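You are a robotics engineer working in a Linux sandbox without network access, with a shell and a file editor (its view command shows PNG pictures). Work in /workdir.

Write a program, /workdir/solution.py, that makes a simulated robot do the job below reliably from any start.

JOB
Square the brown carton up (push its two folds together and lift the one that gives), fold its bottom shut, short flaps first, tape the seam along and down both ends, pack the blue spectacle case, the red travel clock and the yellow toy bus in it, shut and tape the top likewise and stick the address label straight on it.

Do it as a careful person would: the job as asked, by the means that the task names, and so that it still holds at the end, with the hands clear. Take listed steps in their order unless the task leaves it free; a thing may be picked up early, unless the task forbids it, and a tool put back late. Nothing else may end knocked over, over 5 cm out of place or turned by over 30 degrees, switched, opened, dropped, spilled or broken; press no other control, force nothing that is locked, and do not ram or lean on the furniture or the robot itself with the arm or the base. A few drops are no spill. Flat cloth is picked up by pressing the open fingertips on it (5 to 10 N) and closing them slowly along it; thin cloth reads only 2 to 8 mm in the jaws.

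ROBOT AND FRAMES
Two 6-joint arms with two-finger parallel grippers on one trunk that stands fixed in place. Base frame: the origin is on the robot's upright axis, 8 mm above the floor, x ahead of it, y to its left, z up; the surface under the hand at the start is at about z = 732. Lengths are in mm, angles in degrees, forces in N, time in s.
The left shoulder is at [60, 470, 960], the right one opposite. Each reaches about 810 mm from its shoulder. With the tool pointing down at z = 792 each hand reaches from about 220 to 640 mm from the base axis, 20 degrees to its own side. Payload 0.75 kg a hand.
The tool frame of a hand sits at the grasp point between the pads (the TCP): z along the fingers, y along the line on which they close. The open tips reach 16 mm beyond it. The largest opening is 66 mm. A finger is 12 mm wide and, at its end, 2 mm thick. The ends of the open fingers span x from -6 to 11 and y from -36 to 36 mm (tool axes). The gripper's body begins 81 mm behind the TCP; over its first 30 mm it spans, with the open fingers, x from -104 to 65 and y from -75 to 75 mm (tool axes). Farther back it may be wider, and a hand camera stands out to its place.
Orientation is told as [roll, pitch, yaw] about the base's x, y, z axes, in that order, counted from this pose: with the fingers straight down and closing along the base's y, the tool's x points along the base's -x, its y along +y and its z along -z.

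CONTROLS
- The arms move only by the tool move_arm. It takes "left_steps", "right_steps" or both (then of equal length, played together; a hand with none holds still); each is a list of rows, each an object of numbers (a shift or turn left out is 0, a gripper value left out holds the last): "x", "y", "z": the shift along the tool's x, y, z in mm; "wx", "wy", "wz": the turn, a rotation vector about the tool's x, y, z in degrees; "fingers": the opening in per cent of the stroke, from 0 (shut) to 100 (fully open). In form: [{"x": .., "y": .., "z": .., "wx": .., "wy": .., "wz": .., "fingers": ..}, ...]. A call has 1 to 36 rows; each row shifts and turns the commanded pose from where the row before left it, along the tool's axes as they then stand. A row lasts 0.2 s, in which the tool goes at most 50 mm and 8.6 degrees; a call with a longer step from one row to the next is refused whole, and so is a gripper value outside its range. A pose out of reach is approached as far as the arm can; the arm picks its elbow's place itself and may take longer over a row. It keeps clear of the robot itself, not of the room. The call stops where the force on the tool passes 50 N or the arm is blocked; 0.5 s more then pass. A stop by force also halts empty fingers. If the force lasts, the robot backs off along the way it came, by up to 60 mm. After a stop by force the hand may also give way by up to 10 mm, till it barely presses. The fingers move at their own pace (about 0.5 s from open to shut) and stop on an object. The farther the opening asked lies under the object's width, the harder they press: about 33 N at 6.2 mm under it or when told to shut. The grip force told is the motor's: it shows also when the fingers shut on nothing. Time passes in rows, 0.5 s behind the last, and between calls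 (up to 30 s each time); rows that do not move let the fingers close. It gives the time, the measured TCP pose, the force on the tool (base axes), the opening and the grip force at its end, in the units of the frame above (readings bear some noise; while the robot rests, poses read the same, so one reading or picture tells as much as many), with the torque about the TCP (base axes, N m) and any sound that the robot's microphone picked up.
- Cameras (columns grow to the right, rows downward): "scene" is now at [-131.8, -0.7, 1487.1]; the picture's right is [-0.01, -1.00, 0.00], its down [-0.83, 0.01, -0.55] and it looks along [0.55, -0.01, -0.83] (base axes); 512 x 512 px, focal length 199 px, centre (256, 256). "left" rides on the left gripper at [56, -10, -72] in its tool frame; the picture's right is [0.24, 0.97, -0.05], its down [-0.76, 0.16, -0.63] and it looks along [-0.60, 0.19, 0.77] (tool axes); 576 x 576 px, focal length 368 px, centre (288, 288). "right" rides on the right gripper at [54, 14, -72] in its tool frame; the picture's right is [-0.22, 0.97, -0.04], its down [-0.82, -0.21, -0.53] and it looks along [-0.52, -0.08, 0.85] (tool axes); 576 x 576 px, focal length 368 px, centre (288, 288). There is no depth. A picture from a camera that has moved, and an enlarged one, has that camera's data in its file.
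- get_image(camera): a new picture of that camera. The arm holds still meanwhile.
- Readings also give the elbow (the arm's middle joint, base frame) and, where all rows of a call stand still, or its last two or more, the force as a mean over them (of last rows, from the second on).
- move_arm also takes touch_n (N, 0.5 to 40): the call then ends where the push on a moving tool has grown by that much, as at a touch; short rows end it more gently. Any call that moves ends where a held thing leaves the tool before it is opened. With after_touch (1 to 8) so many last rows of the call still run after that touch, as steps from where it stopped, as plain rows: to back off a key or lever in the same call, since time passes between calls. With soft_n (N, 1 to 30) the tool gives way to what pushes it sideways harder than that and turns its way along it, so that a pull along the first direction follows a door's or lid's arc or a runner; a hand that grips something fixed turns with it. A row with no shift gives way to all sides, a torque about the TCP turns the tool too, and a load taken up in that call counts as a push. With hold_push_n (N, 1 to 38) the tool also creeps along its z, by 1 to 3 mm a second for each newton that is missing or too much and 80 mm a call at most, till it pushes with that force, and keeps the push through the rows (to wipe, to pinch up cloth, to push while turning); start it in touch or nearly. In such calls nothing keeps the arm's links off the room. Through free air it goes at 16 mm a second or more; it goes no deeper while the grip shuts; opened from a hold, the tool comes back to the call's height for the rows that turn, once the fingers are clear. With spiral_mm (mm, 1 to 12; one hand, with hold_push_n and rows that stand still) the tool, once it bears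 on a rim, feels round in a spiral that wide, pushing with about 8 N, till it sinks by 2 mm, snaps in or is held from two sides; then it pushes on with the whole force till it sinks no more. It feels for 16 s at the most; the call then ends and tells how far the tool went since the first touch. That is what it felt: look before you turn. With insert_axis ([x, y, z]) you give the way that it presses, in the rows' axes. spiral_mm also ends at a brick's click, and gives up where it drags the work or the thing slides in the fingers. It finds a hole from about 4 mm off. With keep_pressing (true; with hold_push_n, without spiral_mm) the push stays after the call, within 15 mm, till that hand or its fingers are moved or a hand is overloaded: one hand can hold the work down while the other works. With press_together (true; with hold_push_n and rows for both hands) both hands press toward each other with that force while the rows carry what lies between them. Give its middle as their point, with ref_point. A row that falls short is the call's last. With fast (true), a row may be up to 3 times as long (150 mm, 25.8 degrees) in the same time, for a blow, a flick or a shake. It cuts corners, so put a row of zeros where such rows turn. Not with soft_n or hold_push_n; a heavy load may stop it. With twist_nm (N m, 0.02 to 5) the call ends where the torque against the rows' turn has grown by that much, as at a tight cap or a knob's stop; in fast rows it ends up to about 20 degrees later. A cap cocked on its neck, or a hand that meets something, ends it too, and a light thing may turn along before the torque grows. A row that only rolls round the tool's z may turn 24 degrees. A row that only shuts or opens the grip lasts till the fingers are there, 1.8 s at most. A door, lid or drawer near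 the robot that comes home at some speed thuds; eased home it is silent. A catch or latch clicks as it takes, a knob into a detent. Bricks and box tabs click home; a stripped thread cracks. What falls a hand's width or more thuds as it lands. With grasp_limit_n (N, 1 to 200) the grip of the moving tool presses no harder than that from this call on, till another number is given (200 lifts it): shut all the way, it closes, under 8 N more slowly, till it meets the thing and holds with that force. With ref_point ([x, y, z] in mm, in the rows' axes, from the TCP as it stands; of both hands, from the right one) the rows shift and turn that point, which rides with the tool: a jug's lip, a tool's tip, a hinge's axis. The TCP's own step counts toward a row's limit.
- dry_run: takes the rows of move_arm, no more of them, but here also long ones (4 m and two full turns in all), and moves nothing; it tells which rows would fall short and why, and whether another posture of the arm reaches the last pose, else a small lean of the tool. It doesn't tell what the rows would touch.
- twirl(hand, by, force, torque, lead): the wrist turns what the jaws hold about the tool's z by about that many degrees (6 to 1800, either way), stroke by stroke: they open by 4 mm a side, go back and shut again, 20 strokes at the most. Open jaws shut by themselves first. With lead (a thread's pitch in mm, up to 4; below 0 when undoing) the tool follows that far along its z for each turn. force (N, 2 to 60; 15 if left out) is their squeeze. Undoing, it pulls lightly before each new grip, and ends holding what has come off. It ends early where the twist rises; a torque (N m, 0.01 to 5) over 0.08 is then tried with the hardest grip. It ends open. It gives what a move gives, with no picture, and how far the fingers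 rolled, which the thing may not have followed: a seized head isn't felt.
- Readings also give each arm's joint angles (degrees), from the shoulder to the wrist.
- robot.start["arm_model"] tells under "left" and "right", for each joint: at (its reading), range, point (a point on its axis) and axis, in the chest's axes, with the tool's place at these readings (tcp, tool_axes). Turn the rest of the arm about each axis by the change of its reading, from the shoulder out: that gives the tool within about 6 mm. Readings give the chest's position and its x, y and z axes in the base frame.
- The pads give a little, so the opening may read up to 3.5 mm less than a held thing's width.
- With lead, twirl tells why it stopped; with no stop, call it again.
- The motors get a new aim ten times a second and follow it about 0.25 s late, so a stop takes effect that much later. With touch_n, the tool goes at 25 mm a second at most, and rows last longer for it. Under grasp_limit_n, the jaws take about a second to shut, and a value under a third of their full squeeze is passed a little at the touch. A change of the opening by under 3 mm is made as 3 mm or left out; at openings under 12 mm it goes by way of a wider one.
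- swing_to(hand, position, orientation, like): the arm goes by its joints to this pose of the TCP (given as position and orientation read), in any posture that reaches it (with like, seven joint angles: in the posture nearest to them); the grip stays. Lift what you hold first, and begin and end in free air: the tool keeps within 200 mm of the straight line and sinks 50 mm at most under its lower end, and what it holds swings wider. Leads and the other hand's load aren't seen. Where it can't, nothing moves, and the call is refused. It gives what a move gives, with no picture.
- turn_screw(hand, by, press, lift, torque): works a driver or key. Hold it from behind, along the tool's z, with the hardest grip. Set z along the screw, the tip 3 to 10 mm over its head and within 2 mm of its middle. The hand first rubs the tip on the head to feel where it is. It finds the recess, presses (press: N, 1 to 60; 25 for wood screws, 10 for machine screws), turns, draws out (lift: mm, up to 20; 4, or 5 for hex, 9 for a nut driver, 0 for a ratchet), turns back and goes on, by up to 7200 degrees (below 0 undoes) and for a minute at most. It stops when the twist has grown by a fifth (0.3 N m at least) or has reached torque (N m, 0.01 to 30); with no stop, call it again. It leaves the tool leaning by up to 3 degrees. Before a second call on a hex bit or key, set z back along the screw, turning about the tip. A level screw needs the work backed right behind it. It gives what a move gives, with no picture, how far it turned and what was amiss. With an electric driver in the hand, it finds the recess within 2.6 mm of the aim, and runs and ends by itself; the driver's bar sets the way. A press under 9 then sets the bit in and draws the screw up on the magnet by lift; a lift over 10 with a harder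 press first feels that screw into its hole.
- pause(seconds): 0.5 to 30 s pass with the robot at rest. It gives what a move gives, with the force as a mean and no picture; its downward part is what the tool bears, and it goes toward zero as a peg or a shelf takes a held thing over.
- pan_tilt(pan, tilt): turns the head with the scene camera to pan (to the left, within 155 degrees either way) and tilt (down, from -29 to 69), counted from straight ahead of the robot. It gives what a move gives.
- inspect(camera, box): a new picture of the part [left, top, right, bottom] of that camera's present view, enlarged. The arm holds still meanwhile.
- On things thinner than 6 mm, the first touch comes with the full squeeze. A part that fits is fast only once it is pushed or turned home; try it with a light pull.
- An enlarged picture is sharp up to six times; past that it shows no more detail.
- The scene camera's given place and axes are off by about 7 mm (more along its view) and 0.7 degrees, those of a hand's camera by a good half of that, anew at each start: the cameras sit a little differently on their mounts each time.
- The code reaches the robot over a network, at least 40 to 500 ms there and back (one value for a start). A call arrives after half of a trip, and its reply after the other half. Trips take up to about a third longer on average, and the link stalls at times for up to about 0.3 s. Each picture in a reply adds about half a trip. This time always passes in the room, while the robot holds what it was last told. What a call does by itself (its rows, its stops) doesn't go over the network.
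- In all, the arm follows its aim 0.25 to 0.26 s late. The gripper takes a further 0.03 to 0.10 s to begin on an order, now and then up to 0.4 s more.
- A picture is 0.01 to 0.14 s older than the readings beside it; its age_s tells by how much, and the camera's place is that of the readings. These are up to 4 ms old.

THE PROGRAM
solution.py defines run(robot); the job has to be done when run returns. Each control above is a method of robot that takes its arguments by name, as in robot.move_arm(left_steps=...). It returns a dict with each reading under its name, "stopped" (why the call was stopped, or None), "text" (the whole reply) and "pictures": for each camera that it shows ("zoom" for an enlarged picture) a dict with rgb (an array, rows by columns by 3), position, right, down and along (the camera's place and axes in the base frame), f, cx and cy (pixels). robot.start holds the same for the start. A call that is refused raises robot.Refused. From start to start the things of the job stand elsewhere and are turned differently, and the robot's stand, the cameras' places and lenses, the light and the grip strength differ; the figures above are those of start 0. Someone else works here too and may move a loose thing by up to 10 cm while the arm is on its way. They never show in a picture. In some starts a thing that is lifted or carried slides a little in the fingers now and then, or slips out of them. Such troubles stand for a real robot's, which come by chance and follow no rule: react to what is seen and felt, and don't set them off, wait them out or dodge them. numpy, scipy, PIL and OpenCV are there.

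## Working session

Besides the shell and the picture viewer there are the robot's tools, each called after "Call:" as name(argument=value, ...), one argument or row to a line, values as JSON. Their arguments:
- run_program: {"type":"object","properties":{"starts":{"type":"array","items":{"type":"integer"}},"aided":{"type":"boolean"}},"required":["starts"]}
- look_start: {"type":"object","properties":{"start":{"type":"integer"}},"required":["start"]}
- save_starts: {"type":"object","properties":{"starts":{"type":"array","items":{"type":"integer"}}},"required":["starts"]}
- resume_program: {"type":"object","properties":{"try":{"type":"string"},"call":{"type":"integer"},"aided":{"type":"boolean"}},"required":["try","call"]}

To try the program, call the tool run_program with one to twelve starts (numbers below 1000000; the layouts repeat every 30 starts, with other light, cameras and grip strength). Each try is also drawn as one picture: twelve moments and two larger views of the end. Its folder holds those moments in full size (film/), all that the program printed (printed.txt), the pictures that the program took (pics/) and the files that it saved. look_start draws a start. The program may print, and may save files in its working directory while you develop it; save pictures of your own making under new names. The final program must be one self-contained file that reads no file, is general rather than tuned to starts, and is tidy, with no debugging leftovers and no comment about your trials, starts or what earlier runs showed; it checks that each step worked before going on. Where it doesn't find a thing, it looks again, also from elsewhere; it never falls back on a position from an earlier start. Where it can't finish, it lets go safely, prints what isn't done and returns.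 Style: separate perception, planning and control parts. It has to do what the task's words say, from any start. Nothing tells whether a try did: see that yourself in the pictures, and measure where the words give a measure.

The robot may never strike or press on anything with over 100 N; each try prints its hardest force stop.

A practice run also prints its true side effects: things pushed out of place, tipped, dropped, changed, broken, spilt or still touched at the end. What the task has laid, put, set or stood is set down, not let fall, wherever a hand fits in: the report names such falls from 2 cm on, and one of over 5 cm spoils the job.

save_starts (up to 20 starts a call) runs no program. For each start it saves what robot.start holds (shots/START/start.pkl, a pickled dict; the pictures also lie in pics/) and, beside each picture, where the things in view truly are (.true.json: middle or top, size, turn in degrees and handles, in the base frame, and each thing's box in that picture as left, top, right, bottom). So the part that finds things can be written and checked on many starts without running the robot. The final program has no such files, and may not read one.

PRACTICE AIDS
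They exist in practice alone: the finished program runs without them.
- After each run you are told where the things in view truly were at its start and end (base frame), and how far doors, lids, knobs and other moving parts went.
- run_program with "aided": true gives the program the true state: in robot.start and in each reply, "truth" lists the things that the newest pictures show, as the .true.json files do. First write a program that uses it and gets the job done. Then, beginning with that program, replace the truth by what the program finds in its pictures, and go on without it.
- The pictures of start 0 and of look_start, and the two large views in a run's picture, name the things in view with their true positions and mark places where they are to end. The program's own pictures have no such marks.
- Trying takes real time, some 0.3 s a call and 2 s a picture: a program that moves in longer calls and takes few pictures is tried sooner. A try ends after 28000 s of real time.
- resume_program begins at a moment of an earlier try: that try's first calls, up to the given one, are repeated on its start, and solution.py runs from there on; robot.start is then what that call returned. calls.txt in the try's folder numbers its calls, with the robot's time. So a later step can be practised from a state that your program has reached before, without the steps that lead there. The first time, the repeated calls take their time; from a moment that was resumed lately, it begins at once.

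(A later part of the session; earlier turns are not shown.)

```bash
cd /workdir; sed -n 1,94p src/q_job.py; sed -n 130,238p src/q_job.py; sed -n '/^def closing_slacks/,/^def plan_towing/p' src/j_plan_flaps.py; tail -12 runs/140_start200/log.txt
```

```text
class Folding(Squaring):
    """Standing the tube up, and bending its flaps."""

    def look_over(self, guess, **latitude):
        """Find the carton with both hands out of the way."""
        self.scene.carton = guess
        self.park(*SIDES)
        return self.find_carton(guess, **latitude)

    def carry_by_flap(self):
        """Lift the open tube by a flap and stand it, that flap on top, where it can be worked on."""
        def slacks(site, boxes):
            yield Blocks(boxes).gaps(hanging(site).pose.at(site.base.local(site.outline())) + 25 * UP).min() / 8
            yield from closing_slacks(scene, site._replace(corner=90.0), boxes)
            yield plan_lift_by_flap(carton, site.base, boxes).slack

        scene, carton = self.scene, self.scene.carton
        site = self.clear_site([carton._replace(base=base, lying=False) for base in sites(scene.table)], slacks)
        near, grasp, lifted, above, down = plan_lift_by_flap(carton, site.base, scene.boxes()).needed
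        self.travel('right', near, 50)
        self.check_unmoved(self.find_carton(carton).tube, carton.tube)
        self.rig.move(step=10, right=grasp)
        self.grasp('right', Carton, Load.held_by(down, [site.box, hanging(site)], CARTON_WEIGHT), BOARD)
        self.rig.move(step=15, right=lifted)
        self.check_hold('right')
        self.travel('right', above)
        self.set_down('right', down, 21)
        self.release('right', 40)
        self.withdraw('right', 60)
        if self.look_over(site, shear=20, bend=15, shapes=site.tumbled()).lying:
            raise Mishap('the carton has fallen over')

    @persistent
    def stand_up(self):
        if self.look_over(self.scene.carton, shear=20, shapes=self.scene.carton.tumbled()).lying:
            self.carry_by_flap()

    def squeeze(self, holds, force=0.0, step=14, off=0.0):
        goals = {side: [hold.goal(side, force, off) for hold in holds] for side in SIDES}
        if not self.rig.move(step=step, turn=5, **goals):
            raise Mishap('the hands were stopped at the carton')
        if force and sum(arm.shortfall @ unit(arm.push) for arm in self.arms.values()) < -20:
            raise Mishap('the hands have missed or lost the carton')

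    def carry(self, site):
        """Take the carton between both hands, let it hang from them and set it down on a site."""
        carton = self.scene.carton
        force = 14.0 if carton.full else 9.5
        first, *between, last = plan_carrying(carton, site, self.scene.boxes()).needed
        self.travel_both({side: first.raised(50).goal(side, off=18) for side in SIDES})
        self.check_unmoved(self.find_carton(carton, shear=0).base, carton.base)
        for push, off, step in ((0, 18, 14), (0, 0, 6), (force, 0, 5)):
            self.squeeze([first], push, step, off)
        self.squeeze(between[:1], force, step=5)
        if carton.lying != site.lying:
            self.squeeze([between[0].twisted(angle) for angle in (*TWISTS, *TWISTS, 0)], force)
        self.squeeze(between[1:], force, step=10)
        for height in range(15, -12, -5):
            self.squeeze([last.raised(height)], force, step=4)
            if max(arm.shortfall[2] for arm in self.arms.values()) < -3:
                break
        self.scene.carton = site
        self.squeeze([last.raised(height + 3)], step=6)
        self.squeeze([last, last.raised(50)], off=18)
        self.look_over(site, bend=15, shapes=site.tumbled() if carton.lying or site.lying else ())

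    def tow(self, site):
        """Slide the standing carton to a site by one of its flaps."""
        carton = self.scene.carton
        side, (near, pinch, *along, away) = plan_towing(carton, site, self.scene.boxes()).needed
        self.park(OTHER[side])
        self.travel(side, near, 40)
        self.check_unmoved(self.find_carton(carton, shear=0).base, carton.base)
        self.rig.move(step=10, **{side: pinch})
        self.grasp(side, Carton, NO_LOAD, BOARD)
        self.rig.move(step=8, turn=3, **{side: [pose.shifted(4 * UP) for pose in along]})
        self.scene.carton = site
        self.release(side, 40)
        self.rig.move(step=12, **{side: away})
        self.look_over(site, bend=30)

    def bring_to_site(self, options, needs):
        """Have the carton stand at the first of some options at which needs(scene, carton, boxes) are met."""
        def slacks(site, boxes):
            yield from needs(self.scene, site, boxes)
            if site is not carton:
                yield 2 * (plan_towing(carton, site, boxes) or plan_carrying(carton, site, boxes)).slack

        carton = self.scene.carton
        site = self.clear_site(options, slacks)
        if site is not carton:
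            bring = self.tow if plan_towing(carton, site, self.scene.boxes()) else self.carry
            bring(site)

                slow = [side for side, trail in trails.items() if trail > 9 and efforts[side] < 2.1
                        and abs(unit(goals[side].push)[2]) < 0.98]
                if not (moved and slow):
                    break
                efforts.update({side: efforts[side] + 0.3 for side in slow})
            if not moved or max(trails.values(), default=0) > 24:
                self.rig.move(step=9, **{side: [goal._replace(width=None) for goal in way[:max(index - 1, 1)][::-1]]
                                         for side, way in ways.items()})
                return False
        return True

    def bend_flaps(self, planner, needs, rests, pinches=None):
        """Carry out a stroke of both hands, whose last two goals lead away again; gives the angles of the flaps.

        `rests` tells at what angles it should leave which flaps."""
        def all_needs(scene, carton, boxes):
            yield from needs(scene, carton, boxes)
            yield planner(carton, boxes).slack

        carton = self.scene.carton if planner(self.scene.carton, self.scene.boxes()) else self.settle(all_needs)
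        ways = planner(carton, self.scene.boxes()).needed
        self.travel_both({side: way[0] for side, way in ways.items()})
        self.check_unmoved(self.find_carton(carton, shear=0).base, carton.base)
        flaps = carton.flaps
        if self.push_through({side: way[:-2] for side, way in ways.items()}):
            flaps = vec(*[rests.get(k, angle) for k, angle in enumerate(flaps)])
            if pinches:
                self.rig.grip(**pinches)
                self.rig.grip(**dict.fromkeys(pinches, WIDEST))
            self.rig.move(step=12, **{side: way[-2:] for side, way in ways.items()})
        self.scene.carton = carton._replace(flaps=np.min([carton.flaps, flaps, np.zeros(4)], 0))
        self.park(*SIDES)
        return self.find_carton(carton._replace(flaps=flaps, corner=89.0), bend=100).flaps[list(rests)]

    def set_square(self):
        """An open tube that has sprung back askew would wedge its flaps."""
        for beyond in (2, 8, 30):
            carton, planner = self.scene.carton, functools.partial(plan_shearing, beyond=beyond)
            is_open = not carton.under and carton.flaps.max() < 60
            if is_open and abs(carton.corner - 90) > 3 + beyond / 6 and planner(carton, self.scene.boxes()):
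                self.bend_flaps(planner, closing_slacks, {})

    def fold_singly(self):
        """Push in the short flaps that stand, where their forces would not balance each other."""
        for side, k in SHORT_FLAPS.items():
            if self.scene.carton.flaps[k] < 35:
                self.bend_flaps(functools.partial(plan_one_short_flap, side=side), closing_slacks, {k: HALF_SHUT})

    @persistent
    def pinch_short_flaps(self, pinches):
        """Fold both flaps in and pinch one or both far past square, so that they stay down."""
        self.set_square()
        rests = {k: 90 if side in pinches else max(self.scene.carton.flaps[k], HALF_SHUT)
                 for side, k in SHORT_FLAPS.items()}
        angles = self.bend_flaps(functools.partial(plan_short_flaps, pinching=pinches), closing_slacks, rests, pinches)
        if angles.min() < 35:
            self.set_square()
            self.fold_singly()
            raise Mishap('a short flap did not go in')
        return angles

    def fold_short_flaps(self):
        """The bottom's must not rise inside. Of the top's, only one can be pinched past what is packed."""
        for attempt, allowed in enumerate((1, 3, 5, 8, 11, 16)):
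            carton = self.scene.carton
            if carton.under:
                lacking = 90 - self.pinch_short_flaps({'right' if attempt % 3 == 2 else 'left': 8 if attempt else 11}).max()
            else:
                pinches = {side: 14 if 45 < carton.flaps[k] < 86 else 19 for side, k in SHORT_FLAPS.items()}
                lacking = np.maximum(90 - self.pinch_short_flaps(pinches), 0).sum() - 6
            if lacking < allowed:
                return
        raise Trouble('the short flaps do not stay down')

    @persistent
    def fold_long_flaps(self):
        """False if they jam against the short ones."""
        carton = self.scene.carton
        holder = min(SIDES, key=lambda side: carton.flaps[SHORT_FLAPS[side]])
        planner = functools.partial(plan_first_long_flap, holder=holder)
        if carton.under and max(carton.flaps[[FRONT, BACK]]) < 38 and planner(carton, self.scene.boxes()):
            if self.bend_flaps(planner, closing_slacks, {LONG_FLAPS[OTHER[holder]]: FOLDED}).max() < 28:
                return False
        angles = self.bend_flaps(plan_long_flaps, closing_slacks, {FRONT: FOLDED, BACK: FOLDED})
        if angles.min() < 34 and angles.max() > 20:
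            raise Mishap('the long flaps do not stay in')
        return angles.max() > 20

    @persistent
    def fold_shut(self):
        self.fold_short_flaps()
        if not self.fold_long_flaps():
            raise Mishap('the long flaps jam')

    @persistent
    def spread_flaps(self):
        if self.bend_flaps(plan_spreading, filling_slacks, {FRONT: SPREAD, BACK: SPREAD}).max() > SPREAD + 11:
            raise Mishap('the long flaps do not stay apart')

    @persistent
    def turn_over(self):
        """Lay the carton on its side, and then stand it on its taped end."""
        carton = self.look_over(self.scene.carton, shapes=self.scene.carton.tumbled())
        if not carton.under:
            self.bring_to_site([shape for base in sites(self.scene.table)
                                for shape in carton._replace(base=base).tumbled() if shape.lying], site_slacks)
        if not self.scene.carton.under or self.settle(filling_slacks).lying or not self.scene.carton.under:
            raise Mishap('the carton has not come round')

def closing_slacks(scene, carton, boxes):
    """The same for it to be folded shut first."""
    yield from taping_slacks(scene, carton, boxes)
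    yield plan_short_flaps(carton, boxes).slack
    yield plan_long_flaps(carton, boxes).slack


def plan_towing(carton, site, boxes):
  File "solution.py", line 2516, in attempts
    return step(worker, *arguments)
  File "solution.py", line 3293, in pinch_short_flaps
    angles = self.bend_flaps(functools.partial(plan_short_flaps, pinching=pinches), closing_slacks, rests, pinches)
  File "solution.py", line 3259, in bend_flaps
    ways = planner(carton, self.scene.boxes()).needed
           ^^^^^^^^^^^^^^^^^^^^^^^^^^^^^^^^^^^^^^^^^^
  File "solution.py", line 1279, in needed
    raise Cramped('there is no room for the hands')
<run_path>.Cramped: there is no room for the hands

PRINT FAILED shut_bottom #135 Cramped('there is no room for the hands')
```

```bash
cd /workdir; cat dev/cp.py; sed -n '/^def plan_lift_by_flap/,/^def [a-z_]*(/p' src/i_plan_steps.py; sed -n '/^def plan_towing/,/^def plan_carry/p' src/j_plan_flaps.py | head -40; grep -n "def clear_site" -A28 src/*.py | cut -d- -f3-; ls runs/140_start200 | grep cp_ | tail -4
```

```text
import sys; sys.path.insert(0,'/workdir/dev')
import lib
from lib import *
class _U(pickle.Unpickler):
    def persistent_load(s,k): return None if k=='robot' else getattr(lib,k)
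def load_job(run,name):
    n,d=_U(open(glob.glob(f'/workdir/runs/{run}/cp_{name}.pkl')[0],'rb')).load(); j=Job.__new__(Job); j.__dict__.update(d); j.scene.__dict__.setdefault("gun_droops",False); return j
def plan_lift_by_flap(carton, site, boxes):
    """Poses in which the right hand nears the carton's upper or back flap, pinches it, lifts it and stands it on a site."""
    def way(turn, tilt, roll):
        def pinch(shape, tilt=0):
            hinge = shape.hinge(BACK)
            return tip_pose(hinge.at((0, -2 - tilt / 4, 26)), hinge.R @ rot_x(tilt) @ tool_axes(0, 0, roll) @ rot_y(turn))

        grasp, down = pinch(carton, tilt), pinch(carton._replace(base=site, lying=False))
        return [grasp.shifted(carton.tube.R @ (0, 0, 60)), grasp, pinch(carton, min(tilt, 10)).shifted(lift * UP),
                down.shifted(36 * UP), down]

    tilts, lift = ((25, 35), 130) if carton.lying else ((0,), 36)
    return Room('right', boxes, 50).choose(way(*values) for values in around(either_way(45, 15), tilts, (0, 180)))


def hanging(carton):
def plan_towing(carton, site, boxes):
    """The hand, and its poses, that nears a long flap, pinches it and slides the carton to a site by it."""
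    def way(side, k, turn, roll):
        flap = carton.base.inverse() @ carton.hinge(k) @ Pose(np.zeros(3), rot_x(-carton.flaps[k]))
        axes = tool_axes(0, 0, roll) @ rot_y(turn)
        beyond, pinch = (flap @ tip_pose((0, -BOARD / 2, height), axes) for height in (FLAP + 25, 34))
        return side, [carton.base @ beyond, *[base @ pinch for base in bases], site.base @ beyond]

    bases = [carton.base.toward(site.base, share) for share in np.linspace(0, 1, 5)]
    gaps = np.array([Blocks(boxes).gaps(carton._replace(base=base).outline()) for base in bases])
    if carton.lying or site.lying or (gaps < np.minimum(gaps[0] - 3, 8)).any():
        return Choice(None, 0.0)
    ways = (way(side, k, turn, roll) for turn in either_way(30, 15) for side in SIDES for k in (FRONT, BACK)
            for roll in (0, 180) if carton.flaps[k] < 60)
    return best_of(ways, lambda option: Room(option[0], boxes, 40).slack(option[1]))


TWISTS = (9, -9)


class Squeeze(namedtuple('Squeeze', 'frame axes')):
    """The carton pinched at its end walls between a corner of each hand's shut fingers, about which it can swing.

    The frame is level and midway between the hands, and `axes` are those of each tool in it."""

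    def goal(self, side, force=0.0, off=0.0):
        sign, axes = SIDES[side], self.axes[side]
        corner = max(SHUT_TIP @ axes.T, key=lambda point: sign * point[0])
        push = force * (sign * self.frame.R[:, 0] + 0.07 * UP)
        return Goal(self.frame @ Pose(-sign * (END + off) * EX - corner, axes), 0, push)

    def raised(self, height):
        return self._replace(frame=self.frame.shifted(height * UP))

    def twisted(self, angle):
        """With the hands turned against each other, so that their friction does not keep the carton from swinging."""
        return self._replace(axes={side: rot_x(SIDES[side] * angle) @ axes for side, axes in self.axes.items()})


@functools.lru_cache(maxsize=None)
src/n_hands.py:242:    def clear_site(self, options, slacks):
        """Choose among some places for the carton, and put aside the items that are in the way there."""
        for _ in range(5):
            place, in_the_way = choose_place(self.scene, options, slacks).needed
            in_the_way += hemmed_in(self.scene, place)
            log('site', f0([*place.base.p[:2], place.base.yaw]), *[k.name.split()[1] for k in in_the_way])
            if not in_the_way:
                return place
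            self.put_aside(in_the_way[0], place)
        return best_of(options, least(functools.partial(slacks, boxes=self.scene.boxes()))).needed

    def show_fingers(self):
        """Show the fingertips to the head's camera in several postures."""
        seen = dict.fromkeys(SIDES, 0)
        for pair in SHOWN:
            poses = {side: tip_pose(place[:3], tool_axes(*place[3:])) for side, place in zip(SIDES, pair)}
            poses = {side: pose for side, pose in poses.items()
                     if Room(side, self.scene.boxes()).gaps(self.arms[side].inverse(pose)).min() > 25}
            if len(poses) < 2 or min(seen.values()) >= 5:
                continue
            self.travel_both({side: Goal(pose, WIDEST) for side, pose in poses.items()})
            left, right = (arm.tip for arm in self.arms.values())
            picture = self.rig.raw_view((left + right) / 2, norm(left - right) / 2 + 100)
            for side, arm in self.arms.items():
                seen[side] += self.rig.calibration.see_fingers(picture, side, arm.q_read, arm.width)
        if min(seen.values()) < 2:
            raise Trouble('the fingertips are not to be seen')
        self.rig.calibration.solve()

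cp_96.pkl
cp_get_ready.pkl
cp_square_up.pkl
cp_stand_up.pkl
```

```bash
cd /workdir/dev; cat > ../tmp/t.py <<'E'
from cp import *
import time
j=load_job('140_start200','134'); s=j.scene
c=s.carton._replace(base=upright(431.5,-123,s.table,-37.9),corner=87.5,flaps=vec(1,-3,-1,2))
print(s.carton.base.p,s.carton.base.yaw, s.carton.corner)
b=s.boxes()
for cc in (s.carton,c,c._replace(corner=90.),c._replace(corner=90.,base=upright(425,-130,s.table,-39))):
    print([round(float(x),2) for x in closing_slacks(s,cc,b)], plan_short_flaps(cc,b,pinching={'left':19,'right':19}).slack)
s.carton=c
t=time.time();n=0
for base in sites(s.table):
    site=c._replace(base=base)
    v=least(functools.partial(closing_slacks,s,boxes=b))(site._replace(corner=90.))
    if v>0:
        print(f0([*base.p[:2],base.yaw]),round(v,2),round(plan_lift_by_flap(c,base,b).slack,2),round(plan_towing(c,site,b).slack,2), round(Blocks(b).gaps(hanging(site).pose.at(site.base.local(site.outline())) + 25 * UP).min()))
print(time.time()-t)
E
OMP_NUM_THREADS=1 python3 - < ../tmp/t.py; sed -n '/^def plan_short_flaps/,/^def [a-z_]*(/p' ../src/j_plan_flaps.py; sed -n '/^def sites/,/^def [a-z_]*(/p' ../src/*.py;  sed -n 60,139p ../src/h_plan.py
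```

```text
[ 437.2  -122.    748.02] -39.5 89.0
[2.42, 2.0, 2.27, 2.1, 1.63, 0.0, 0.97] 0.0
[2.24, 0.47, 6.45, 4.49, 2.0, 2.21, 5.04, 2.07, 1.08, 0.0, 1.0] 0.0
[2.24, 0.49, 6.43, 4.48, 2.0, 2.21, 5.04, 2.07, 1.08, 0.0, 1.0] 0.0
[2.26, 0.37, 6.59, 4.85, 2.0, 2.24, 5.91, 1.98, 1.91, 0.64, 1.0] 0.6394460950466616
[410, -90, -44] 0.13 0.0 2.86 55
[410, -110, -44] 0.12 0.0 2.93 69
[410, -90, -39] 0.08 0.0 2.86 53
[425, -90, -44] 0.13 0.0 2.77 45
[410, -110, -39] 0.08 0.0 2.93 68
[425, -110, -44] 0.42 0.0 2.9 58
[410, -130, -44] 0.11 0.0 2.93 83
[410, -130, -49] 0.15 0.0 2.93 81
[410, -130, -39] 0.07 0.0 2.93 84
[425, -130, -44] 0.41 0.0 2.93 73
[425, -130, -39] 0.37 0.0 2.93 74
[410, -150, -44] 0.1 0.0 2.93 97
[410, -150, -39] 0.05 0.0 2.93 99
[410, -130, -34] 0.04 0.0 2.93 80
[425, -150, -39] 0.35 0.0 2.93 90
[440, -150, -39] 0.07 0.0 2.93 80
[410, -150, -34] 0.03 0.0 2.93 97
[425, -150, -34] 0.21 0.0 2.93 88
[415, -90, -44] 0.23 0.0 2.83 51
6.913408517837524
def plan_short_flaps(carton, boxes, pinching=SIDES):
    """Each hand folds its short flap in with one finger. One that is to pinch it ends astride of flap and wall."""
    def ways(side):
        flap, pinches = Flap(carton, SHORT_FLAPS[side], 1, 0 if carton.under else 10), side in pinching
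        depth, widths = PINCH_DEPTH if pinches else 4, pinches * np.array([0] * 5 + [45] + [WIDEST] * 7)
        spots = flap.stroke((25, 50, 70, 85, 92))
        spots += [(flap.hinge.at((0, inside, height)), -down * UP) for inside, height, down in
                  ((37, -depth, 6), (34, -depth, 6), (42, 0, 0), (42, 80, 0))]
        for axes in over_short_flap(carton, side):
            closing = axes[:, 1] * np.sign(axes[:, 1] @ flap.hinge.R[:, 1])
            yield [Goal(tip_pose(spot - closing * width / 2 - 6 * axes[:, 0], axes), width, push)
                   for (spot, push), width in zip(spots, widths)]

    return choose_ways(ways, boxes)


def plan_one_short_flap(carton, boxes, side):
def sites(table):
    """Places for the standing carton within reach of both hands, the best first."""
    near = around(either_way(75, 15), either_way(80, 20), either_way(15, 5))
    far = around(either_way(80, 20), (0, -110, 110, -140, 150, 190, 230), (0, -15, -30, -45))
    return [upright(395 + x, y - 90, table, yaw - 44) for x, y, yaw in near + far]


def plan_lift_by_flap(carton, site, boxes):

    def gaps(self, q):
        tool, joints, _ = self.arm.chain(q)
        ends = link_box(joints[2], joints[3], 32).corners()
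        forearm = np.linspace(ends[::2], ends[1::2], 8).reshape(-1, 3)
        return self.blocks.gaps(np.vstack([tool.at(self.hand), forearm]))

    def slack(self, way, gap=12.0):
        """1 or more where a way is well within reach and clear by the gap, 0 or less where it is not at all."""
        angles = [self.arm.inverse(goal.pose) for goal in as_goals(way)]
        slack = min(map(self.arm.margin, angles)) / 12
        if slack <= 0 or np.abs(np.diff(angles, axis=0)).max(initial=0) > 170:
            return 0.0
        return min(slack, min(self.gaps(q).min() for q in angles) / gap)

    def choose(self, options, gap=12.0):
        """The best of some ways."""
        return best_of(options, lambda way: self.slack(way, gap))

    def _raised(self, q, shift):
        raised = self.arm.inverse(self.arm.forward(q).shifted(shift), q)
        raised[2] = max(raised[2], CRANK + 20)
        return raised if self.arm.margin(raised) > 0 and np.abs(raised - q).max() < 60 else vec(*raised[:3], *q[3:])

    def _detours(self, start, goal):
        yield []
        for lift in (50, 100, 170, 250):
            first, last = self._raised(start, lift * UP), self._raised(goal, lift * UP)
            yield from ([last], [first], [first, last])
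        chance = np.random.default_rng(0)
        for _ in range(150):
            first, middle, last = (self._raised(q, chance.uniform((-spread, -spread, 0), (spread, spread, 2 * spread)))
                                   for q, spread in ((start, 60), ((start + goal) / 2, 170), (goal, 60)))
            yield [first, middle, last]

    def _spaced(self, corners):
        path = []
        for a, b in zip(corners, corners[1:]):
            poses = [self.arm.forward(q) for q in np.linspace(a, b, 5)]
            rows = max(np.max(np.divide(p.gap(n), (32, 6.4))) for p, n in zip(poses, poses[1:])) * 4
            path += list(np.linspace(a, b, int(max(rows, np.abs(b - a).max() / 12)) + 2)[1:])
        return path

    def route(self, start, pose):
        """Poses that lead from some joint angles to a pose, giving all things a berth."""
        goal = self.arm.inverse(pose)
        ends = [(self.arm.forward(q).p, self.gaps(q)) for q in (start, goal)]

        def is_clear(q, slope, berth):
            here = self.arm.forward(q).p
            needed = np.min([gaps - 5 + slope * norm(here - end) for end, gaps in ends], 0)
            return (self.gaps(q) >= np.minimum(needed, berth)).all()

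        for care in ((0.25, 30), (0, 30), (0, 14), (0, 3)):
            for detour in self._detours(start, goal):
                path = self._spaced([start, *detour, goal])
                if all(is_clear(q, *care) for q in path):
                    return [self.arm.forward(q) for q in path]
        raise Trouble(f'there is no free way for the {self.arm.side} hand')


def raised(side, pose, height):
    """A pose with the fingertips straight above another's, and the hand leaning as far as its reach asks."""
    arm, tip = Kinematics(side), pose.at(TIP) + height * UP
    outward = rot_z(heading(tip - arm.shoulder))
    poses = [tip_pose(tip, outward @ rot_y(-lean) @ outward.T @ pose.R) for lean in range(0, 25, 3)]
    return best_of(poses, lambda each: arm.margin(arm.inverse(each)) / 6).option or poses[0]


def choose_ways(ways, boxes, width=WIDEST):
    """For each hand the best of the ways that ways(side) yields."""
    chosen, slack = {}, 1.0
    for side in SIDES:
        choice = Room(side, boxes, width).choose(ways(side))
        if not choice:
            return choice
        chosen[side], slack = choice.option, min(slack, choice.slack)
    return Choice(chosen, slack)
```

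```bash
cd /workdir; grep -n "GUN\|HUB\|ROLLER" src/e_things.py; sed -n '/^ROLLER\|^HUB\|^GUN_GRIP/,$p' src/e_things.py | head -50; sed -n '/^def plan_drag/,$p' src/i_plan_steps.py src/k_plan_pack.py | sed -n '1,5p'; grep -n "^def plan_drag\|^def plan_pull\|^def plan_shift" src/*.py; ls runs/140_start208 | grep -E "^p(20[234]|23[459]|27).*png"; python3 dev/mont.py 3 480 runs/140_start208/p{203,234,271}_look*.png
```

```text
49:ROLLER, ROLLER_RADIUS = vec(292, -27, 31), 13.0
50:HUB, GUN_GRIP = vec(184, 29, 55), vec(105, 0, 29)
57:    BODY = [drum(*HUB[:2], 53.2, 6, 55), np.array([(231, 55, 8), (231, 55, 55), (281, -33, 8), (281, -33, 55)], float),
58:            drum(*ROLLER[:2], 12.2, 8, 55), rounded_block((0, -13, 11), (127, 13, 47), 6)]
62:            return [drum(*HUB[:2], 37.5, z), drum(*HUB[:2], 53.5, z), drum(*ROLLER[:2], 12.5, z)]
70:        super().__init__(*look([], glossy_red=handle, amber=drum(*HUB[:2], 45, 30)[::3]))
71:        self.face = Kind(*look(faces(55), glossy_red=np.vstack([handle, drum(*HUB[:2], 25, 55)[::3]])))
73:        crossed = [np.clip(self.BODY[0], HUB - reach, HUB + reach) for reach in ((54, 36, 55), (36, 54, 55))]
78:        facing = unit(self.rest.local(eye) - GUN_GRIP)[2]
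82:GUNS = GUN, GUN_ON_FACE, GUN_ON_ROLL, GUN_ON_ROLLER = Gun(0, 0), Gun(3, 177), Gun(22, -90), Gun(5, 90)
83:GUN_TIPPED = Gun(8, -102)       # from its face so far that it comes to rest on its roll
92:        return GUN if isinstance(self.kind, Gun) else self.kind
ROLLER, ROLLER_RADIUS = vec(292, -27, 31), 13.0
HUB, GUN_GRIP = vec(184, 29, 55), vec(105, 0, 29)


class Gun(Kind):
    """The tape gun as it rests on one of its sides. In its own frame x runs from the handle to the roller."""

    PLATE = np.array([(111, 40, 0), (113, -15, 0), (291, -33, 0), (297, -24, 0), (216, 43, 0)], float)
    BODY = [drum(*HUB[:2], 53.2, 6, 55), np.array([(231, 55, 8), (231, 55, 55), (281, -33, 8), (281, -33, 55)], float),
            drum(*ROLLER[:2], 12.2, 8, 55), rounded_block((0, -13, 11), (127, 13, 47), 6)]

    def __init__(self, slope, roll):
        def faces(z):
            return [drum(*HUB[:2], 37.5, z), drum(*HUB[:2], 53.5, z), drum(*ROLLER[:2], 12.5, z)]

        def look(nearest, **spots):
            return ('tape gun', [self.rest.at(solid) for solid in nearest + self.BODY],
                    {colour: self.rest.at(points) for colour, points in spots.items()}, np.arange(-180, 180, 6), 0.85)

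        axes, handle = rot_y(-slope) @ rot_x(roll), grid((15, 40, 65), (0,), (29,))
        self.rest = Pose(-(np.vstack([self.PLATE, *self.BODY]) @ axes[2]).min() * UP, axes)
        super().__init__(*look([], glossy_red=handle, amber=drum(*HUB[:2], 45, 30)[::3]))
        self.face = Kind(*look(faces(55), glossy_red=np.vstack([handle, drum(*HUB[:2], 25, 55)[::3]])))
        self.back = Kind(*look([self.PLATE, *faces(6)], glossy_red=handle))
        crossed = [np.clip(self.BODY[0], HUB - reach, HUB + reach) for reach in ((54, 36, 55), (36, 54, 55))]
        self.parts = list(map(self.rest.at, [*crossed, *self.BODY[2:], box_corners((120, -20, 0), (280, 10, 58))]))
        self.handle_width = np.abs(axes[1]) @ (0, 26, 41)

    def seen_from(self, eye):
        facing = unit(self.rest.local(eye) - GUN_GRIP)[2]
        return self.face if facing > 0.2 else self.back if facing < -0.2 else self


GUNS = GUN, GUN_ON_FACE, GUN_ON_ROLL, GUN_ON_ROLLER = Gun(0, 0), Gun(3, 177), Gun(22, -90), Gun(5, 90)
GUN_TIPPED = Gun(8, -102)       # from its face so far that it comes to rest on its roll


class Thing(namedtuple('Thing', 'kind pose stretch score')):
    """A thing as found: where it lies, and how much longer, wider and higher it is than its kind."""

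    @property
    def key(self):
        """Its kind, whichever side it rests on."""
        return GUN if isinstance(self.kind, Gun) else self.kind

    def solids(self):
        return [self.pose.at(solid * self.stretch) for solid in self.kind.solids]

    def seen_in(self, picture):
        return self._replace(kind=self.kind.seen_from(self.pose.local(picture.camera.p)))
def plan_drag(side, start, end, boxes):
    """Poses for a hand that comes down on something, slides it from frame to frame under its fingertips and rises."""
    radial = heading((start.p + end.p) / 2 - Kinematics(side).shoulder)
    spots = [start.p + 30 * UP, *np.linspace(start.p, end.p, 4), end.p + 25 * UP]
    options = (tool_axes(radial - SIDES[side] * turn, lean, roll)
src/i_plan_steps.py:241:def plan_drag(side, start, end, boxes):
src/i_plan_steps.py:301:def plan_shift(scene, thing, slacks):
src/i_plan_steps.py:316:def plan_pull(scene, thing, side='left', graspable=None):
p202_look.png
p203_look.png
p204_look.png
p234_look.png
p235_look.png
p239_look.png
p270_look.png
p271_look.png
p272_look.png
```

View /workdir/tmp/m.png

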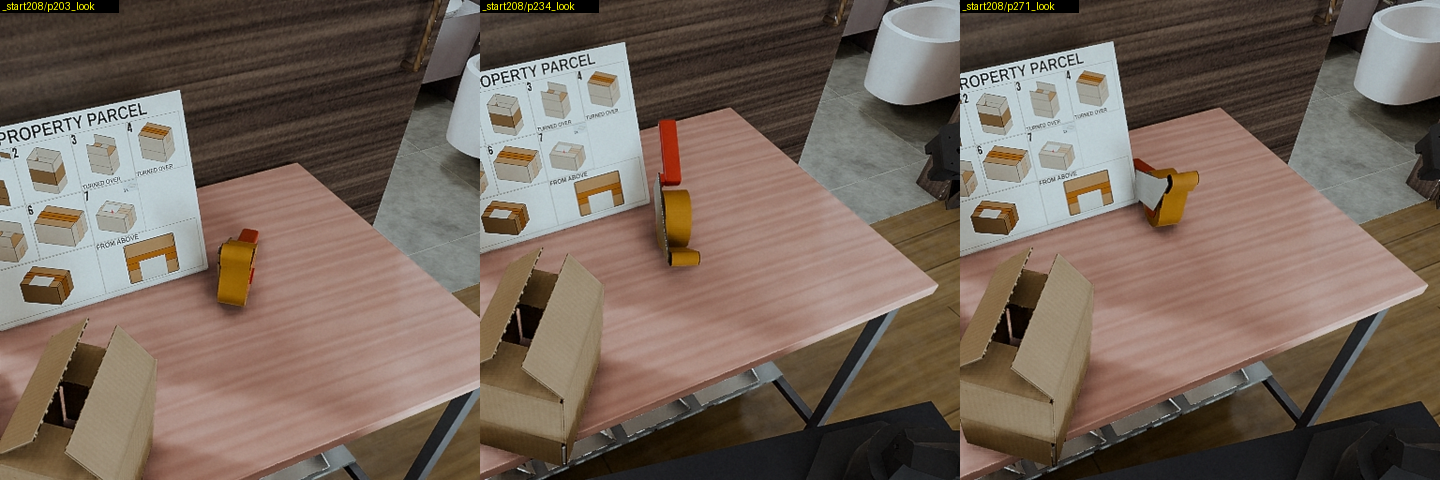

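```bash
cd /workdir; sed -n 241,331p src/i_plan_steps.py; sed -n '/^def plan_carrying/,$p' src/j_plan_flaps.py; grep -n "def drag" -A32 src/n_hands.py | cut -d- -f2-; grep -n "def shut\|def full\|def lying" -B1 -A3 src/f_carton.py
```

```text
def plan_drag(side, start, end, boxes):
    """Poses for a hand that comes down on something, slides it from frame to frame under its fingertips and rises."""
    radial = heading((start.p + end.p) / 2 - Kinematics(side).shoulder)
    spots = [start.p + 30 * UP, *np.linspace(start.p, end.p, 4), end.p + 25 * UP]
    options = (tool_axes(radial - SIDES[side] * turn, lean, roll)
               for lean, turn, roll in around((20, 30, 10, 40, 50), (30, 0, -30), (0, 60, -60)))
    return Room(side, boxes, 0).choose([tip_pose(spot, axes) for spot in spots] for axes in options)


def item_grasp(thing, lean, cant=0.0):
    """The tool's pose, in an item's frame, that takes it across its width."""
    axes = rot_x(cant) @ tool_axes(0, lean)
    height = max({CASE: 12.0, BUS: 20.0, CLOCK: 6.0}[thing.kind], 3 + 35 * abs(sin(cant)) + 5 * abs(sin(lean)))
    return tip_pose(height * UP + 9 * axes[:, 2] * (1, 1, 0), axes)


def room_for_item(scene, thing):
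    return Room('left', scene.boxes(but=[thing.kind]) + [scene.carton.box, scene.top(12)])


def is_under_label(scene, thing):
    return scene.overhang.distance(thing.outline() + 60 * UP).min() < 2


def plan_item_grasp(scene, thing):
    """Any grasp, in the item's frame, with which the left hand can pick it up."""
    if is_under_label(scene, thing):
        return Choice(None, 0.0)
    room = room_for_item(scene, thing)
    grasps = (thing.pose.inverse() @ alike.pose @ item_grasp(thing, *tilt)
              for tilt in around(either_way(40, 10), either_way(10, 10)) for alike in thing.turns())
    return best_of(grasps, lambda grasp: room.slack(from_above(thing.pose @ grasp), 6))


def resting_slacks(scene, thing, gap):
    """What has to hold for a thing to lie on the table, apart from the rest and in view."""
    blocks, points = Blocks(scene.boxes(but=[thing.key]) + [scene.carton.box]), thing.outline()
    yield scene.edge_distance(points).min() / 30 - 0.5
    yield blocks.gaps(points).min() / gap - 0.6
    yield blocks.hide(EYE, points).mean() < 0.2


def plan_aside(scene, thing, then=None):
    """A grasp for the left hand, and a place for the item that is away from the work and free, also in a later scene."""
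    grasp = plan_item_grasp(scene, thing)
    if not grasp:
        return grasp
    room, later = room_for_item(scene, thing), room_for_item(then or scene, thing)

    def slacks(moved):
        yield from resting_slacks(scene, moved, 25)
        yield room.slack(from_above(moved.pose @ grasp.option))
        yield max(later.slack(from_above(alike.pose @ item_grasp(thing, 25))) for alike in moved.turns())

    places = sorted(scene.places((380, 300), 200, 25), key=lambda place: norm(place[:2] - (360, 330)))
    moved = best_of((thing._replace(pose=upright(*place, thing.pose.yaw + turn))
                     for place in places for turn in either_way(75, 25)), least(slacks))
    return moved and Choice((grasp.option, moved.option.pose), min(grasp.slack, moved.slack))


def plan_shift(scene, thing, slacks):
    """Where a thing can be slid straight to, such that what slacks(moved) yields holds."""
    blocks, points = Blocks(scene.boxes(but=[thing.key]) + [scene.carton.box]), thing.outline()
    needed = np.minimum(blocks.gaps(points) - 2, 10)

    def all_slacks(moved):
        shift = moved.pose.p - thing.pose.p
        yield from resting_slacks(scene, moved, 15)
        yield all((blocks.gaps(points + share * shift) >= needed).all() for share in (0.2, 0.4, 0.6, 0.8))
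        yield from slacks(moved)

    return best_of((thing._replace(pose=thing.pose.shifted(rot_z(way) @ EX * far))
                    for far in (60, 100, 140, 190) for way in range(0, 360, 20)), least(all_slacks))


def plan_pull(scene, thing, side='left', graspable=None):
    """Where a thing that cannot be picked up is to be slid under a hand's fingertips, and the poses for that."""
    def dragging(moved):
        return plan_drag(side, top, top.shifted(moved.pose.p - thing.pose.p), boxes)

    def slacks(moved):
        yield dragging(moved).slack
        short = thing._replace(pose=moved.pose.shifted(12 * unit(thing.pose.p - moved.pose.p)))
        yield graspable(short) if graspable else plan_item_grasp(scene, short).slack

    boxes, part = scene.boxes(but=[thing.key]) + [scene.carton.box], thing.boxes()[0]
    top = part.pose @ upright(*(part.low + part.high)[:2] / 2, part.high[2], 0)
    plan = plan_shift(scene, thing, slacks)
    return plan and plan._replace(option=(plan.option, dragging(plan.option).option))


def plan_carrying(carton, site, boxes):
    """The holds through which the hands take the carton to a site. There it may rest on a face next to its present one."""
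    ends, blocks = pivots(carton, site), Blocks(boxes)
    swing = 8 if carton.lying == site.lying else 40
    hanging = np.vstack([ends[1].local(site.outline()) @ rot_x(angle) for angle in (-swing, 0, swing)])
    for clearance in (0 if carton.full else 18, 70, 110):
        level = site.base.p[2] + clearance - hanging[:, 2].min()
        up, over = (frame.shifted((level - frame.p[2]) * UP) for frame in ends)
        between = [up.toward(over, share) for share in np.linspace(0, 1, int(up.gap(over)[0] / 50) + 2)]
        if min(blocks.gaps(frame.at(hanging)).min() for frame in between) > 12:
            return plan_squeeze([ends[0], *between, ends[1]], boxes, TWISTS * (carton.lying != site.lying))
    return Choice(None, 0.0)
136:    def drag(self, ways):
        """Slide something over the table under the shut fingers. Their push is kept even, or they would wedge."""
        def advance(share):
            moved = self.rig.move(**{side: Goal(way[1].toward(way[-2], share).shifted(rises[side] * UP), None, pushes[side])
                                     for side, way in ways.items()})
            for side, arm in arms.items():
                excess = arm.force[2] - DRAG_PUSH
                more = vec(*0.25 * (arm.shortfall - offsets[side])[:2], 0.3 * excess)
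                pushes[side] = np.clip(pushes[side] + more, -12, 12)
                rises[side] = np.clip(rises[side] + 0.1 * excess, -12, 12)
            return moved

        self.travel_both({side: Goal(way[0], 0) for side, way in ways.items()})
        self.rig.move(step=8, **{side: way[1] for side, way in ways.items()})
        arms, pushes, rises = {side: self.arms[side] for side in ways}, dict.fromkeys(ways, -4 * UP), dict.fromkeys(ways, 0.0)
        offsets = {side: arm.shortfall for side, arm in arms.items()}
        for _ in range(10):
            if not advance(0) or all(abs(arm.force[2] - DRAG_PUSH) < 3.5 for arm in arms.values()):
                break
        count = int(max(way[1].gap(way[-2])[0] for way in ways.values()) / 10) + 2
        for share in np.minimum(np.arange(1, count + 3) / count, 1):
            if not advance(share):
                break
        self.rig.move(step=10, **{side: [arm.pose.shifted(3 * UP), arm.pose.shifted(28 * UP)] for side, arm in arms.items()})

    def grasp(self, side, what, load, width):
        """Shut the jaws on a thing of about some width."""
        self.rig.grip(**{side: 0})
        self.held[side] = what, width
        self.scene.taken.add(what)
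        self.check_hold(side)
        self.arms[side].load = load

80-    @property
81:    def shut(self):
82-        return self.flaps.min() > 85
83-
84-    @property
85:    def full(self):
86-        return self.shut and self.under > 0
87-
88-    def lines(self, picture, spacing=14):
```

```bash
cd /workdir; grep -n "self.drag(" src/*.py; cat > tmp/e.py <<'E'
import sys; sys.path.insert(0,'/workdir/dev')
from sub import *
between('n_','    def drag(self, ways):','    def grasp(self, side','''    def drag(self, side, way):
        """Slide something over the table under the shut fingers. Their push is kept even, or they would wedge."""
        def advance(share):
            nonlocal push, rise
            moved = self.rig.move(**{side: Goal(way[1].toward(way[-2], share).shifted(rise * UP), None, push)})
            excess = arm.force[2] - DRAG_PUSH
            push = np.clip(push + vec(*0.25 * (arm.shortfall - offset)[:2], 0.3 * excess), -12, 12)
            rise = np.clip(rise + 0.1 * excess, -12, 12)
            return moved

        self.travel(side, way[0], 0)
        self.rig.move(step=8, **{side: way[1]})
        arm, push, rise = self.arms[side], -4 * UP, 0.0
        offset = arm.shortfall
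        for _ in range(10):
            if not advance(0) or abs(arm.force[2] - DRAG_PUSH) < 3.5:
                break
        count = int(way[1].gap(way[-2])[0] / 10) + 2
        for share in np.minimum(np.arange(1, count + 3) / count, 1):
            if not advance(share):
                break
        self.rig.move(step=10, **{side: [arm.pose.shifted(3 * UP), arm.pose.shifted(28 * UP)]})

''')
sub('o_',"self.drag({'right': way})","self.drag('right', way)")
sub('f_','''    @property
    def full(self):''','''    @property
    def open_ended(self):
        return max(self.under, *self.flaps) < 30

    @property
    def full(self):''')
sub('q_','''        """The carton, carried elsewhere if some needs are met there but not where it stands.

        While both its ends are open, it would fold up between the hands."""''','''        """The carton, brought elsewhere if some needs are met there but not where it stands."""''')
sub('q_','''                if max(carton.under, *carton.flaps) < 30:
''','''                if carton.lying and carton.open_ended:
''')
sub('j_','''    """The holds through which the hands take the carton to a site. There it may rest on a face next to its present one."""
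''','''    """The holds through which the hands take the carton to a site. There it may rest on a face next to its present one.

    While both its ends are open, it would fold up between the hands."""
    if carton.open_ended:
        return Choice(None, 0.0)
''')
between('l_','def toppled(gun):','def plan_gun_tow','''def toppled(gun, onto):
    """Where a gun that stands on edge comes to lie when it is pushed over, onto its plate or onto its face."""
    height = 42 if gun.kind is GUN_ON_ROLLER else 82
    aside = np.sign(gun.kind.rest.R[1, 2]) * (-height if onto is GUN else HUB[2] + height)
    return Thing(onto, gun.pose @ upright(0, aside, 0, 0), np.ones(3), 0)


def plan_toppling(scene, gun, onto=GUN):
    """That, and the right hand's poses for the push. It is high on the roll and rises with it, or the gun would slide."""
    fallen = toppled(gun, onto)
    if gun.kind in (GUN, GUN_ON_FACE) or least(functools.partial(resting_slacks, scene, gap=10))(fallen) <= 0:
        return Choice(None, 0.0)
    hub = (gun.pose @ gun.kind.rest @ upright(*HUB * (1, 1, onto is GUN), 0)).shifted(28 * UP)
    push, boxes = unit(fallen.pose.p - gun.pose.p) + 0.55 * UP, scene.boxes(but=[GUN]) + [scene.carton.box]
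    way = plan_drag('right', hub.shifted(-28 * push), hub.shifted(65 * push), boxes)
    return way._replace(option=(fallen, way.option))


''')
sub('o_','''    def slide_gun(self):
        """Slide the gun to where it can be picked up."""
''','''    def topple_gun(self, fallen, way):
        self.travel('right', way[0], 0)
        self.rig.move(step=8, touch_n=15, right=way)
        self.scene.things[GUN] = fallen

    def slide_gun(self):
        """Slide the gun to where it can be picked up. To be slid by its roll it had best lie flat."""
''')
sub('o_','''        elif pull := plan_gun_pull(self.scene, gun):
''','''        elif toppling := plan_toppling(self.scene, gun, GUN_ON_FACE):
            self.topple_gun(*toppling.option)
        elif pull := plan_gun_pull(self.scene, gun):
''')
sub('o_','''        way = plan_toppling(scene, gun).option
        if way:
            self.travel('right', way[0], 0)
            self.rig.move(step=8, touch_n=15, right=way)
            scene.things[GUN] = toppled(gun)
''','''        if toppling := plan_toppling(scene, gun):
            self.topple_gun(*toppling.option)
''')
E
python3 tmp/e.py; grep -n "self.drag(" -B3 -A2 src/n_*.py; grep -n "def travel" -A12 src/n_hands.py | cut -d- -f2-; grep -n "toppl" dev/sim.py; ls runs/140_start208 | grep cp_20
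```

```text
src/n_hands.py:222:            self.drag({'left': way})
src/o_gun.py:46:            self.drag({'right': way})
217-        scene, plan = self.scene, plan_pull(self.scene, thing)
218-        if plan:
219-            moved, way = plan.option
220:            self.drag({'left': way})
221-            scene.things[thing.kind] = moved
222-            return
32:    def travel(self, side, pose, width=None):
        """Take a hand through free air to a pose."""
        arm, scene = self.arms[side], self.scene
        if self.gap_to_other(side, pose, width) < 5 and not self.arms[OTHER[side]].push.any():
            self.park(OTHER[side])
        for _ in range(3):
            boxes = scene.boxes() + [scene.top()] + self.arms[OTHER[side]].boxes()
            boxes += [] if Carton in scene.taken else [scene.carton.box]
            path = Room(side, boxes, max(arm.width, width or 0), arm.load).route(arm.q, pose)
            arrived = self.rig.move(**{side: [Goal(step, width) for step in path]})
            self.check_hold(side)
            if arrived and (not arm.sure or norm(arm.shortfall) > 5):
                self.rig.swing(side, pose)
-
49:    def travel_both(self, goals):
        for side in sorted(goals, key=lambda side: -self.gap_to_other(side, *goals[side][:2])):
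            self.travel(side, *goals[side][:2])

    def shift(self, shifts, width=None, **options):
        """Move hands straight by so much from where they are meant to be."""
        return self.rig.move(**options, **{side: Goal(self.arms[side].aim.shifted(shift), width)
                                           for side, shift in shifts.items()})

    def set_down(self, side, pose, slide):
        """Lower a load till the table takes it over; it may have slid in the jaws by up to so many mm."""
        arm = self.arms[side]
        shortfall, force = np.clip(arm.shortfall[2], -3, 0), arm.force[2]
cp_201.pkl
cp_202.pkl
cp_203.pkl
```

```bash
cd /workdir; sed -i "s/self.drag({'left': way})/self.drag('left', way)/" src/n_hands.py; grep -n "self.drag(" src/*.py; grep -n "onto" src/l_plan_gun.py | head -3; python3 build.py tape_bottom 140_start208 201
```

```text
src/n_hands.py:220:            self.drag('left', way)
src/o_gun.py:53:            self.drag('right', way)
65:def toppled(gun, onto):
66:    """Where a gun that stands on edge comes to lie when it is pushed over, onto its plate or onto its face."""
68:    aside = np.sign(gun.kind.rest.R[1, 2]) * (-height if onto is GUN else HUB[2] + height)
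/workdir/runs/140_start208 []
```

Call:
resume_program(
  try="140_start208",
  call=201,
  aided=true,
)

```text
start 208: the program ran to its end; ended at 791 s after 67 calls; force stops 0; side effects: none; picture: runs/141_start208/film.png
truly, at the start (base frame, mm): brown carton middle [480.0, -118.0, 732.0], turned -96.0 degrees; blue spectacle case middle [431.0, 268.0, 749.0], turned -93.0 degrees; brown carton inside top [435.0, -113.0, 804.0], turned -96.0 degrees; red travel clock middle [306.0, 226.0, 743.0], turned 143.0 degrees; yellow toy bus middle [331.0, 117.0, 751.0], turned -132.0 degrees; address label middle [561.0, 87.0, 805.0], turned -78.0 degrees; brown carton left bottom flap middle [402.0, -74.0, 738.0], turned to 0.0 degrees (shut 90.0, open 0.0); brown carton front bottom flap middle [394.0, -109.0, 732.0], turned to 0.0 degrees (shut 90.0, open 0.0); brown carton left wall middle [484.0, -84.0, 738.0], turned to 2.0 degrees (shut 90.0, open 0.0); brown carton back bottom flap middle [378.0, -248.0, 741.0], turned to 0.0 degrees (shut 90.0, open 0.0); brown carton back wall middle [464.0, -257.0, 741.0], turned to 178.0 degrees (shut 90.0, open 0.0); brown carton left top flap middle [566.0, -93.0, 738.0], turned to 0.0 degrees (shut 90.0, open 0.0); brown carton front top flap middle [565.0, -128.0, 732.0], turned to 0.0 degrees (shut 90.0, open 0.0); brown carton back top flap middle [550.0, -267.0, 741.0], turned to 0.0 degrees (shut 90.0, open 0.0); label feeder middle [587.0, 92.0, 768.0], turned -78.0 degrees
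truly, at the end (base frame, mm): brown carton middle [346.0, -148.0, 852.0], turned -29.0 degrees; blue spectacle case middle [431.0, 268.0, 749.0], turned -93.0 degrees; brown carton inside top [380.0, -85.0, 896.0], turned -29.0 degrees; red travel clock middle [306.0, 226.0, 743.0], turned 143.0 degrees; yellow toy bus middle [331.0, 117.0, 751.0], turned -132.0 degrees; address label middle [561.0, 87.0, 805.0], turned -78.0 degrees; red tape gun middle [482.0, -537.0, 759.0], turned -52.0 degrees; brown carton right wall middle [476.0, -138.0, 852.0], turned to 87.3 degrees (shut 90.0, open 0.0); brown carton front top flap middle [346.0, -148.0, 765.0], turned to 0.8 degrees (shut 90.0, open 0.0); brown carton right top flap middle [476.0, -138.0, 769.0], turned to -0.0 degrees (shut 90.0, open 0.0); brown carton right bottom flap middle [446.0, -119.0, 899.0], turned to 89.5 degrees (shut 90.0, open 0.0); brown carton front bottom flap middle [358.0, -125.0, 927.0], turned to 46.3 degrees (shut 90.0, open 0.0)
truly, parts that move: brown carton left bottom flap turns from 90 (shut) to 0 (open) degrees: 0 at the start, 0 to 165.2 on the way, 89.7 at the end; brown carton front bottom flap turns from 90 (shut) to 0 (open) degrees: 0 at the start, 0 to 90.4 on the way, 46.3 at the end; brown carton left wall turns from 90 (shut) to 0 (open) degrees: 2 at the start, 2 to 135 on the way, 87.3 at the end; brown carton back bottom flap turns from 90 (shut) to 0 (open) degrees: 0 at the start, -16.7 to 90.5 on the way, 49 at the end; brown carton back wall turns from 90 (shut) to 0 (open) degrees: 178 at the start, 45 to 178 on the way, 92.7 at the end; brown carton left top flap turns from 90 (shut) to 0 (open) degrees: 0 at the start, 0 to 0 on the way, 0 at the end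; brown carton front top flap turns from 90 (shut) to 0 (open) degrees: 0 at the start, -0.8 to 1.9 on the way, 0.8 at the end; brown carton back top flap turns from 90 (shut) to 0 (open) degrees: 0 at the start, 0 to 1.8 on the way, 0.4 at the end
Once more, since the tape gun had to be turned over.
Once more, since the tape gun had to be turned over.
Once more, since the tape gun had to be turned over.
Once more, since the tape gun had to be turned over.
Once more, since the tape gun had to be turned over.
Once more, since the tape gun had to be turned over.
Once more, since the tape gun had to be turned over.
Once more, since the tape gun had to be turned over.
Once more, since the tape gun had to be turned over.
Once more, since the tape gun had to be turned over.
Once more, since the tape gun had to be turned over.
FAILED tape_bottom #268 Trouble('the tape gun had to be laid ready')
```

```bash
cd /workdir; bash dev/s.sh 141_start208 | grep -v "^there\|sinks_to\|set_down\|release\|view\|advance" | cut -c1-130| sed 's/np.float64//g' | awk '/^fits/{f=$2;next} /^found/{l=f" "$4$5;next} {if(l)print l; l=""; print}' | grep -v PRINT; python3 dev/mont.py 4 360 $(ls runs/141_start208/p*_look.png | awk 'NR%3==2' | head -12)
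```

```text
## 141_start208
resumed at 201
[None,None,(1.08),None] ([770,-448,809],150,(1.08))
#207 topple_gun R [712,-454,873] sf[0,-1,-2] F[1,-1,0] w0
[None,None,(1.04),None] ([742,-456,809],173,(1.04))
#211 topple_gun R [692,-485,874] sf[0,0,-2] F[0,0,-1] w0
[None,None,(1.08),None] ([723,-484,809],-174,(1.08))
#215 topple_gun R [679,-522,875] sf[1,-1,-3] F[0,-1,-1] w0
[None,None,(1.15),None] ([722,-518,809],-150,(1.15))
#219 topple_gun R [661,-504,872] sf[1,-2,0] F[-1,1,-1] w0
[None,None,(1.11),None] ([711,-499,809],-173,(1.11))
#223 topple_gun R [668,-537,872] sf[1,-2,-1] F[-1,0,-1] w0
[None,None,(1.17),None] ([711,-536,809],-150,(1.17))
#227 topple_gun R [650,-522,872] sf[0,-2,0] F[0,0,-2] w0
[None,None,(1.12),None] ([703,-517,809],-174,(1.12))
#231 topple_gun R [661,-555,873] sf[0,-1,-1] F[0,0,0] w0
[None,None,(1.17),None] ([703,-553,809],-150,(1.17))
#235 topple_gun R [642,-539,872] sf[0,-2,0] F[0,0,-2] w0
[None,None,(1.07),None] ([701,-534,809],-174,(1.07))
#241 !! move_arm stopped in row 6 (right hand): the force on the tool changed by as much as was asked; the commanded pose now lies
#241 topple_gun R [652,-474,807] sf[0,0,0] F[-1,0,4] w0
[None,None,(1.09),None] ([701,-534,809],-174,(1.09))
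#248 topple_gun R [658,-574,875] sf[0,0,-4] F[1,0,-1] w0
[None,None,(1.15),None] ([700,-570,809],-155,(1.15))
#252 topple_gun R [641,-552,873] sf[-1,0,-2] F[0,0,-2] w0
[(1.16),None,None,None] ([663,-459,758],174,(1.16))
#259 grasp R [714,-442,741] sf[1,0,2] F[-3,-1,3] w24
#260 take_gun R [717,-440,798] sf[-3,-3,-5] F[0,-1,-5] w22
#268 leave_gun R [439,-508,814] sf[0,0,-1] F[-1,1,-1] w54
<run_path>.Trouble: the tape gun had to be laid ready
```

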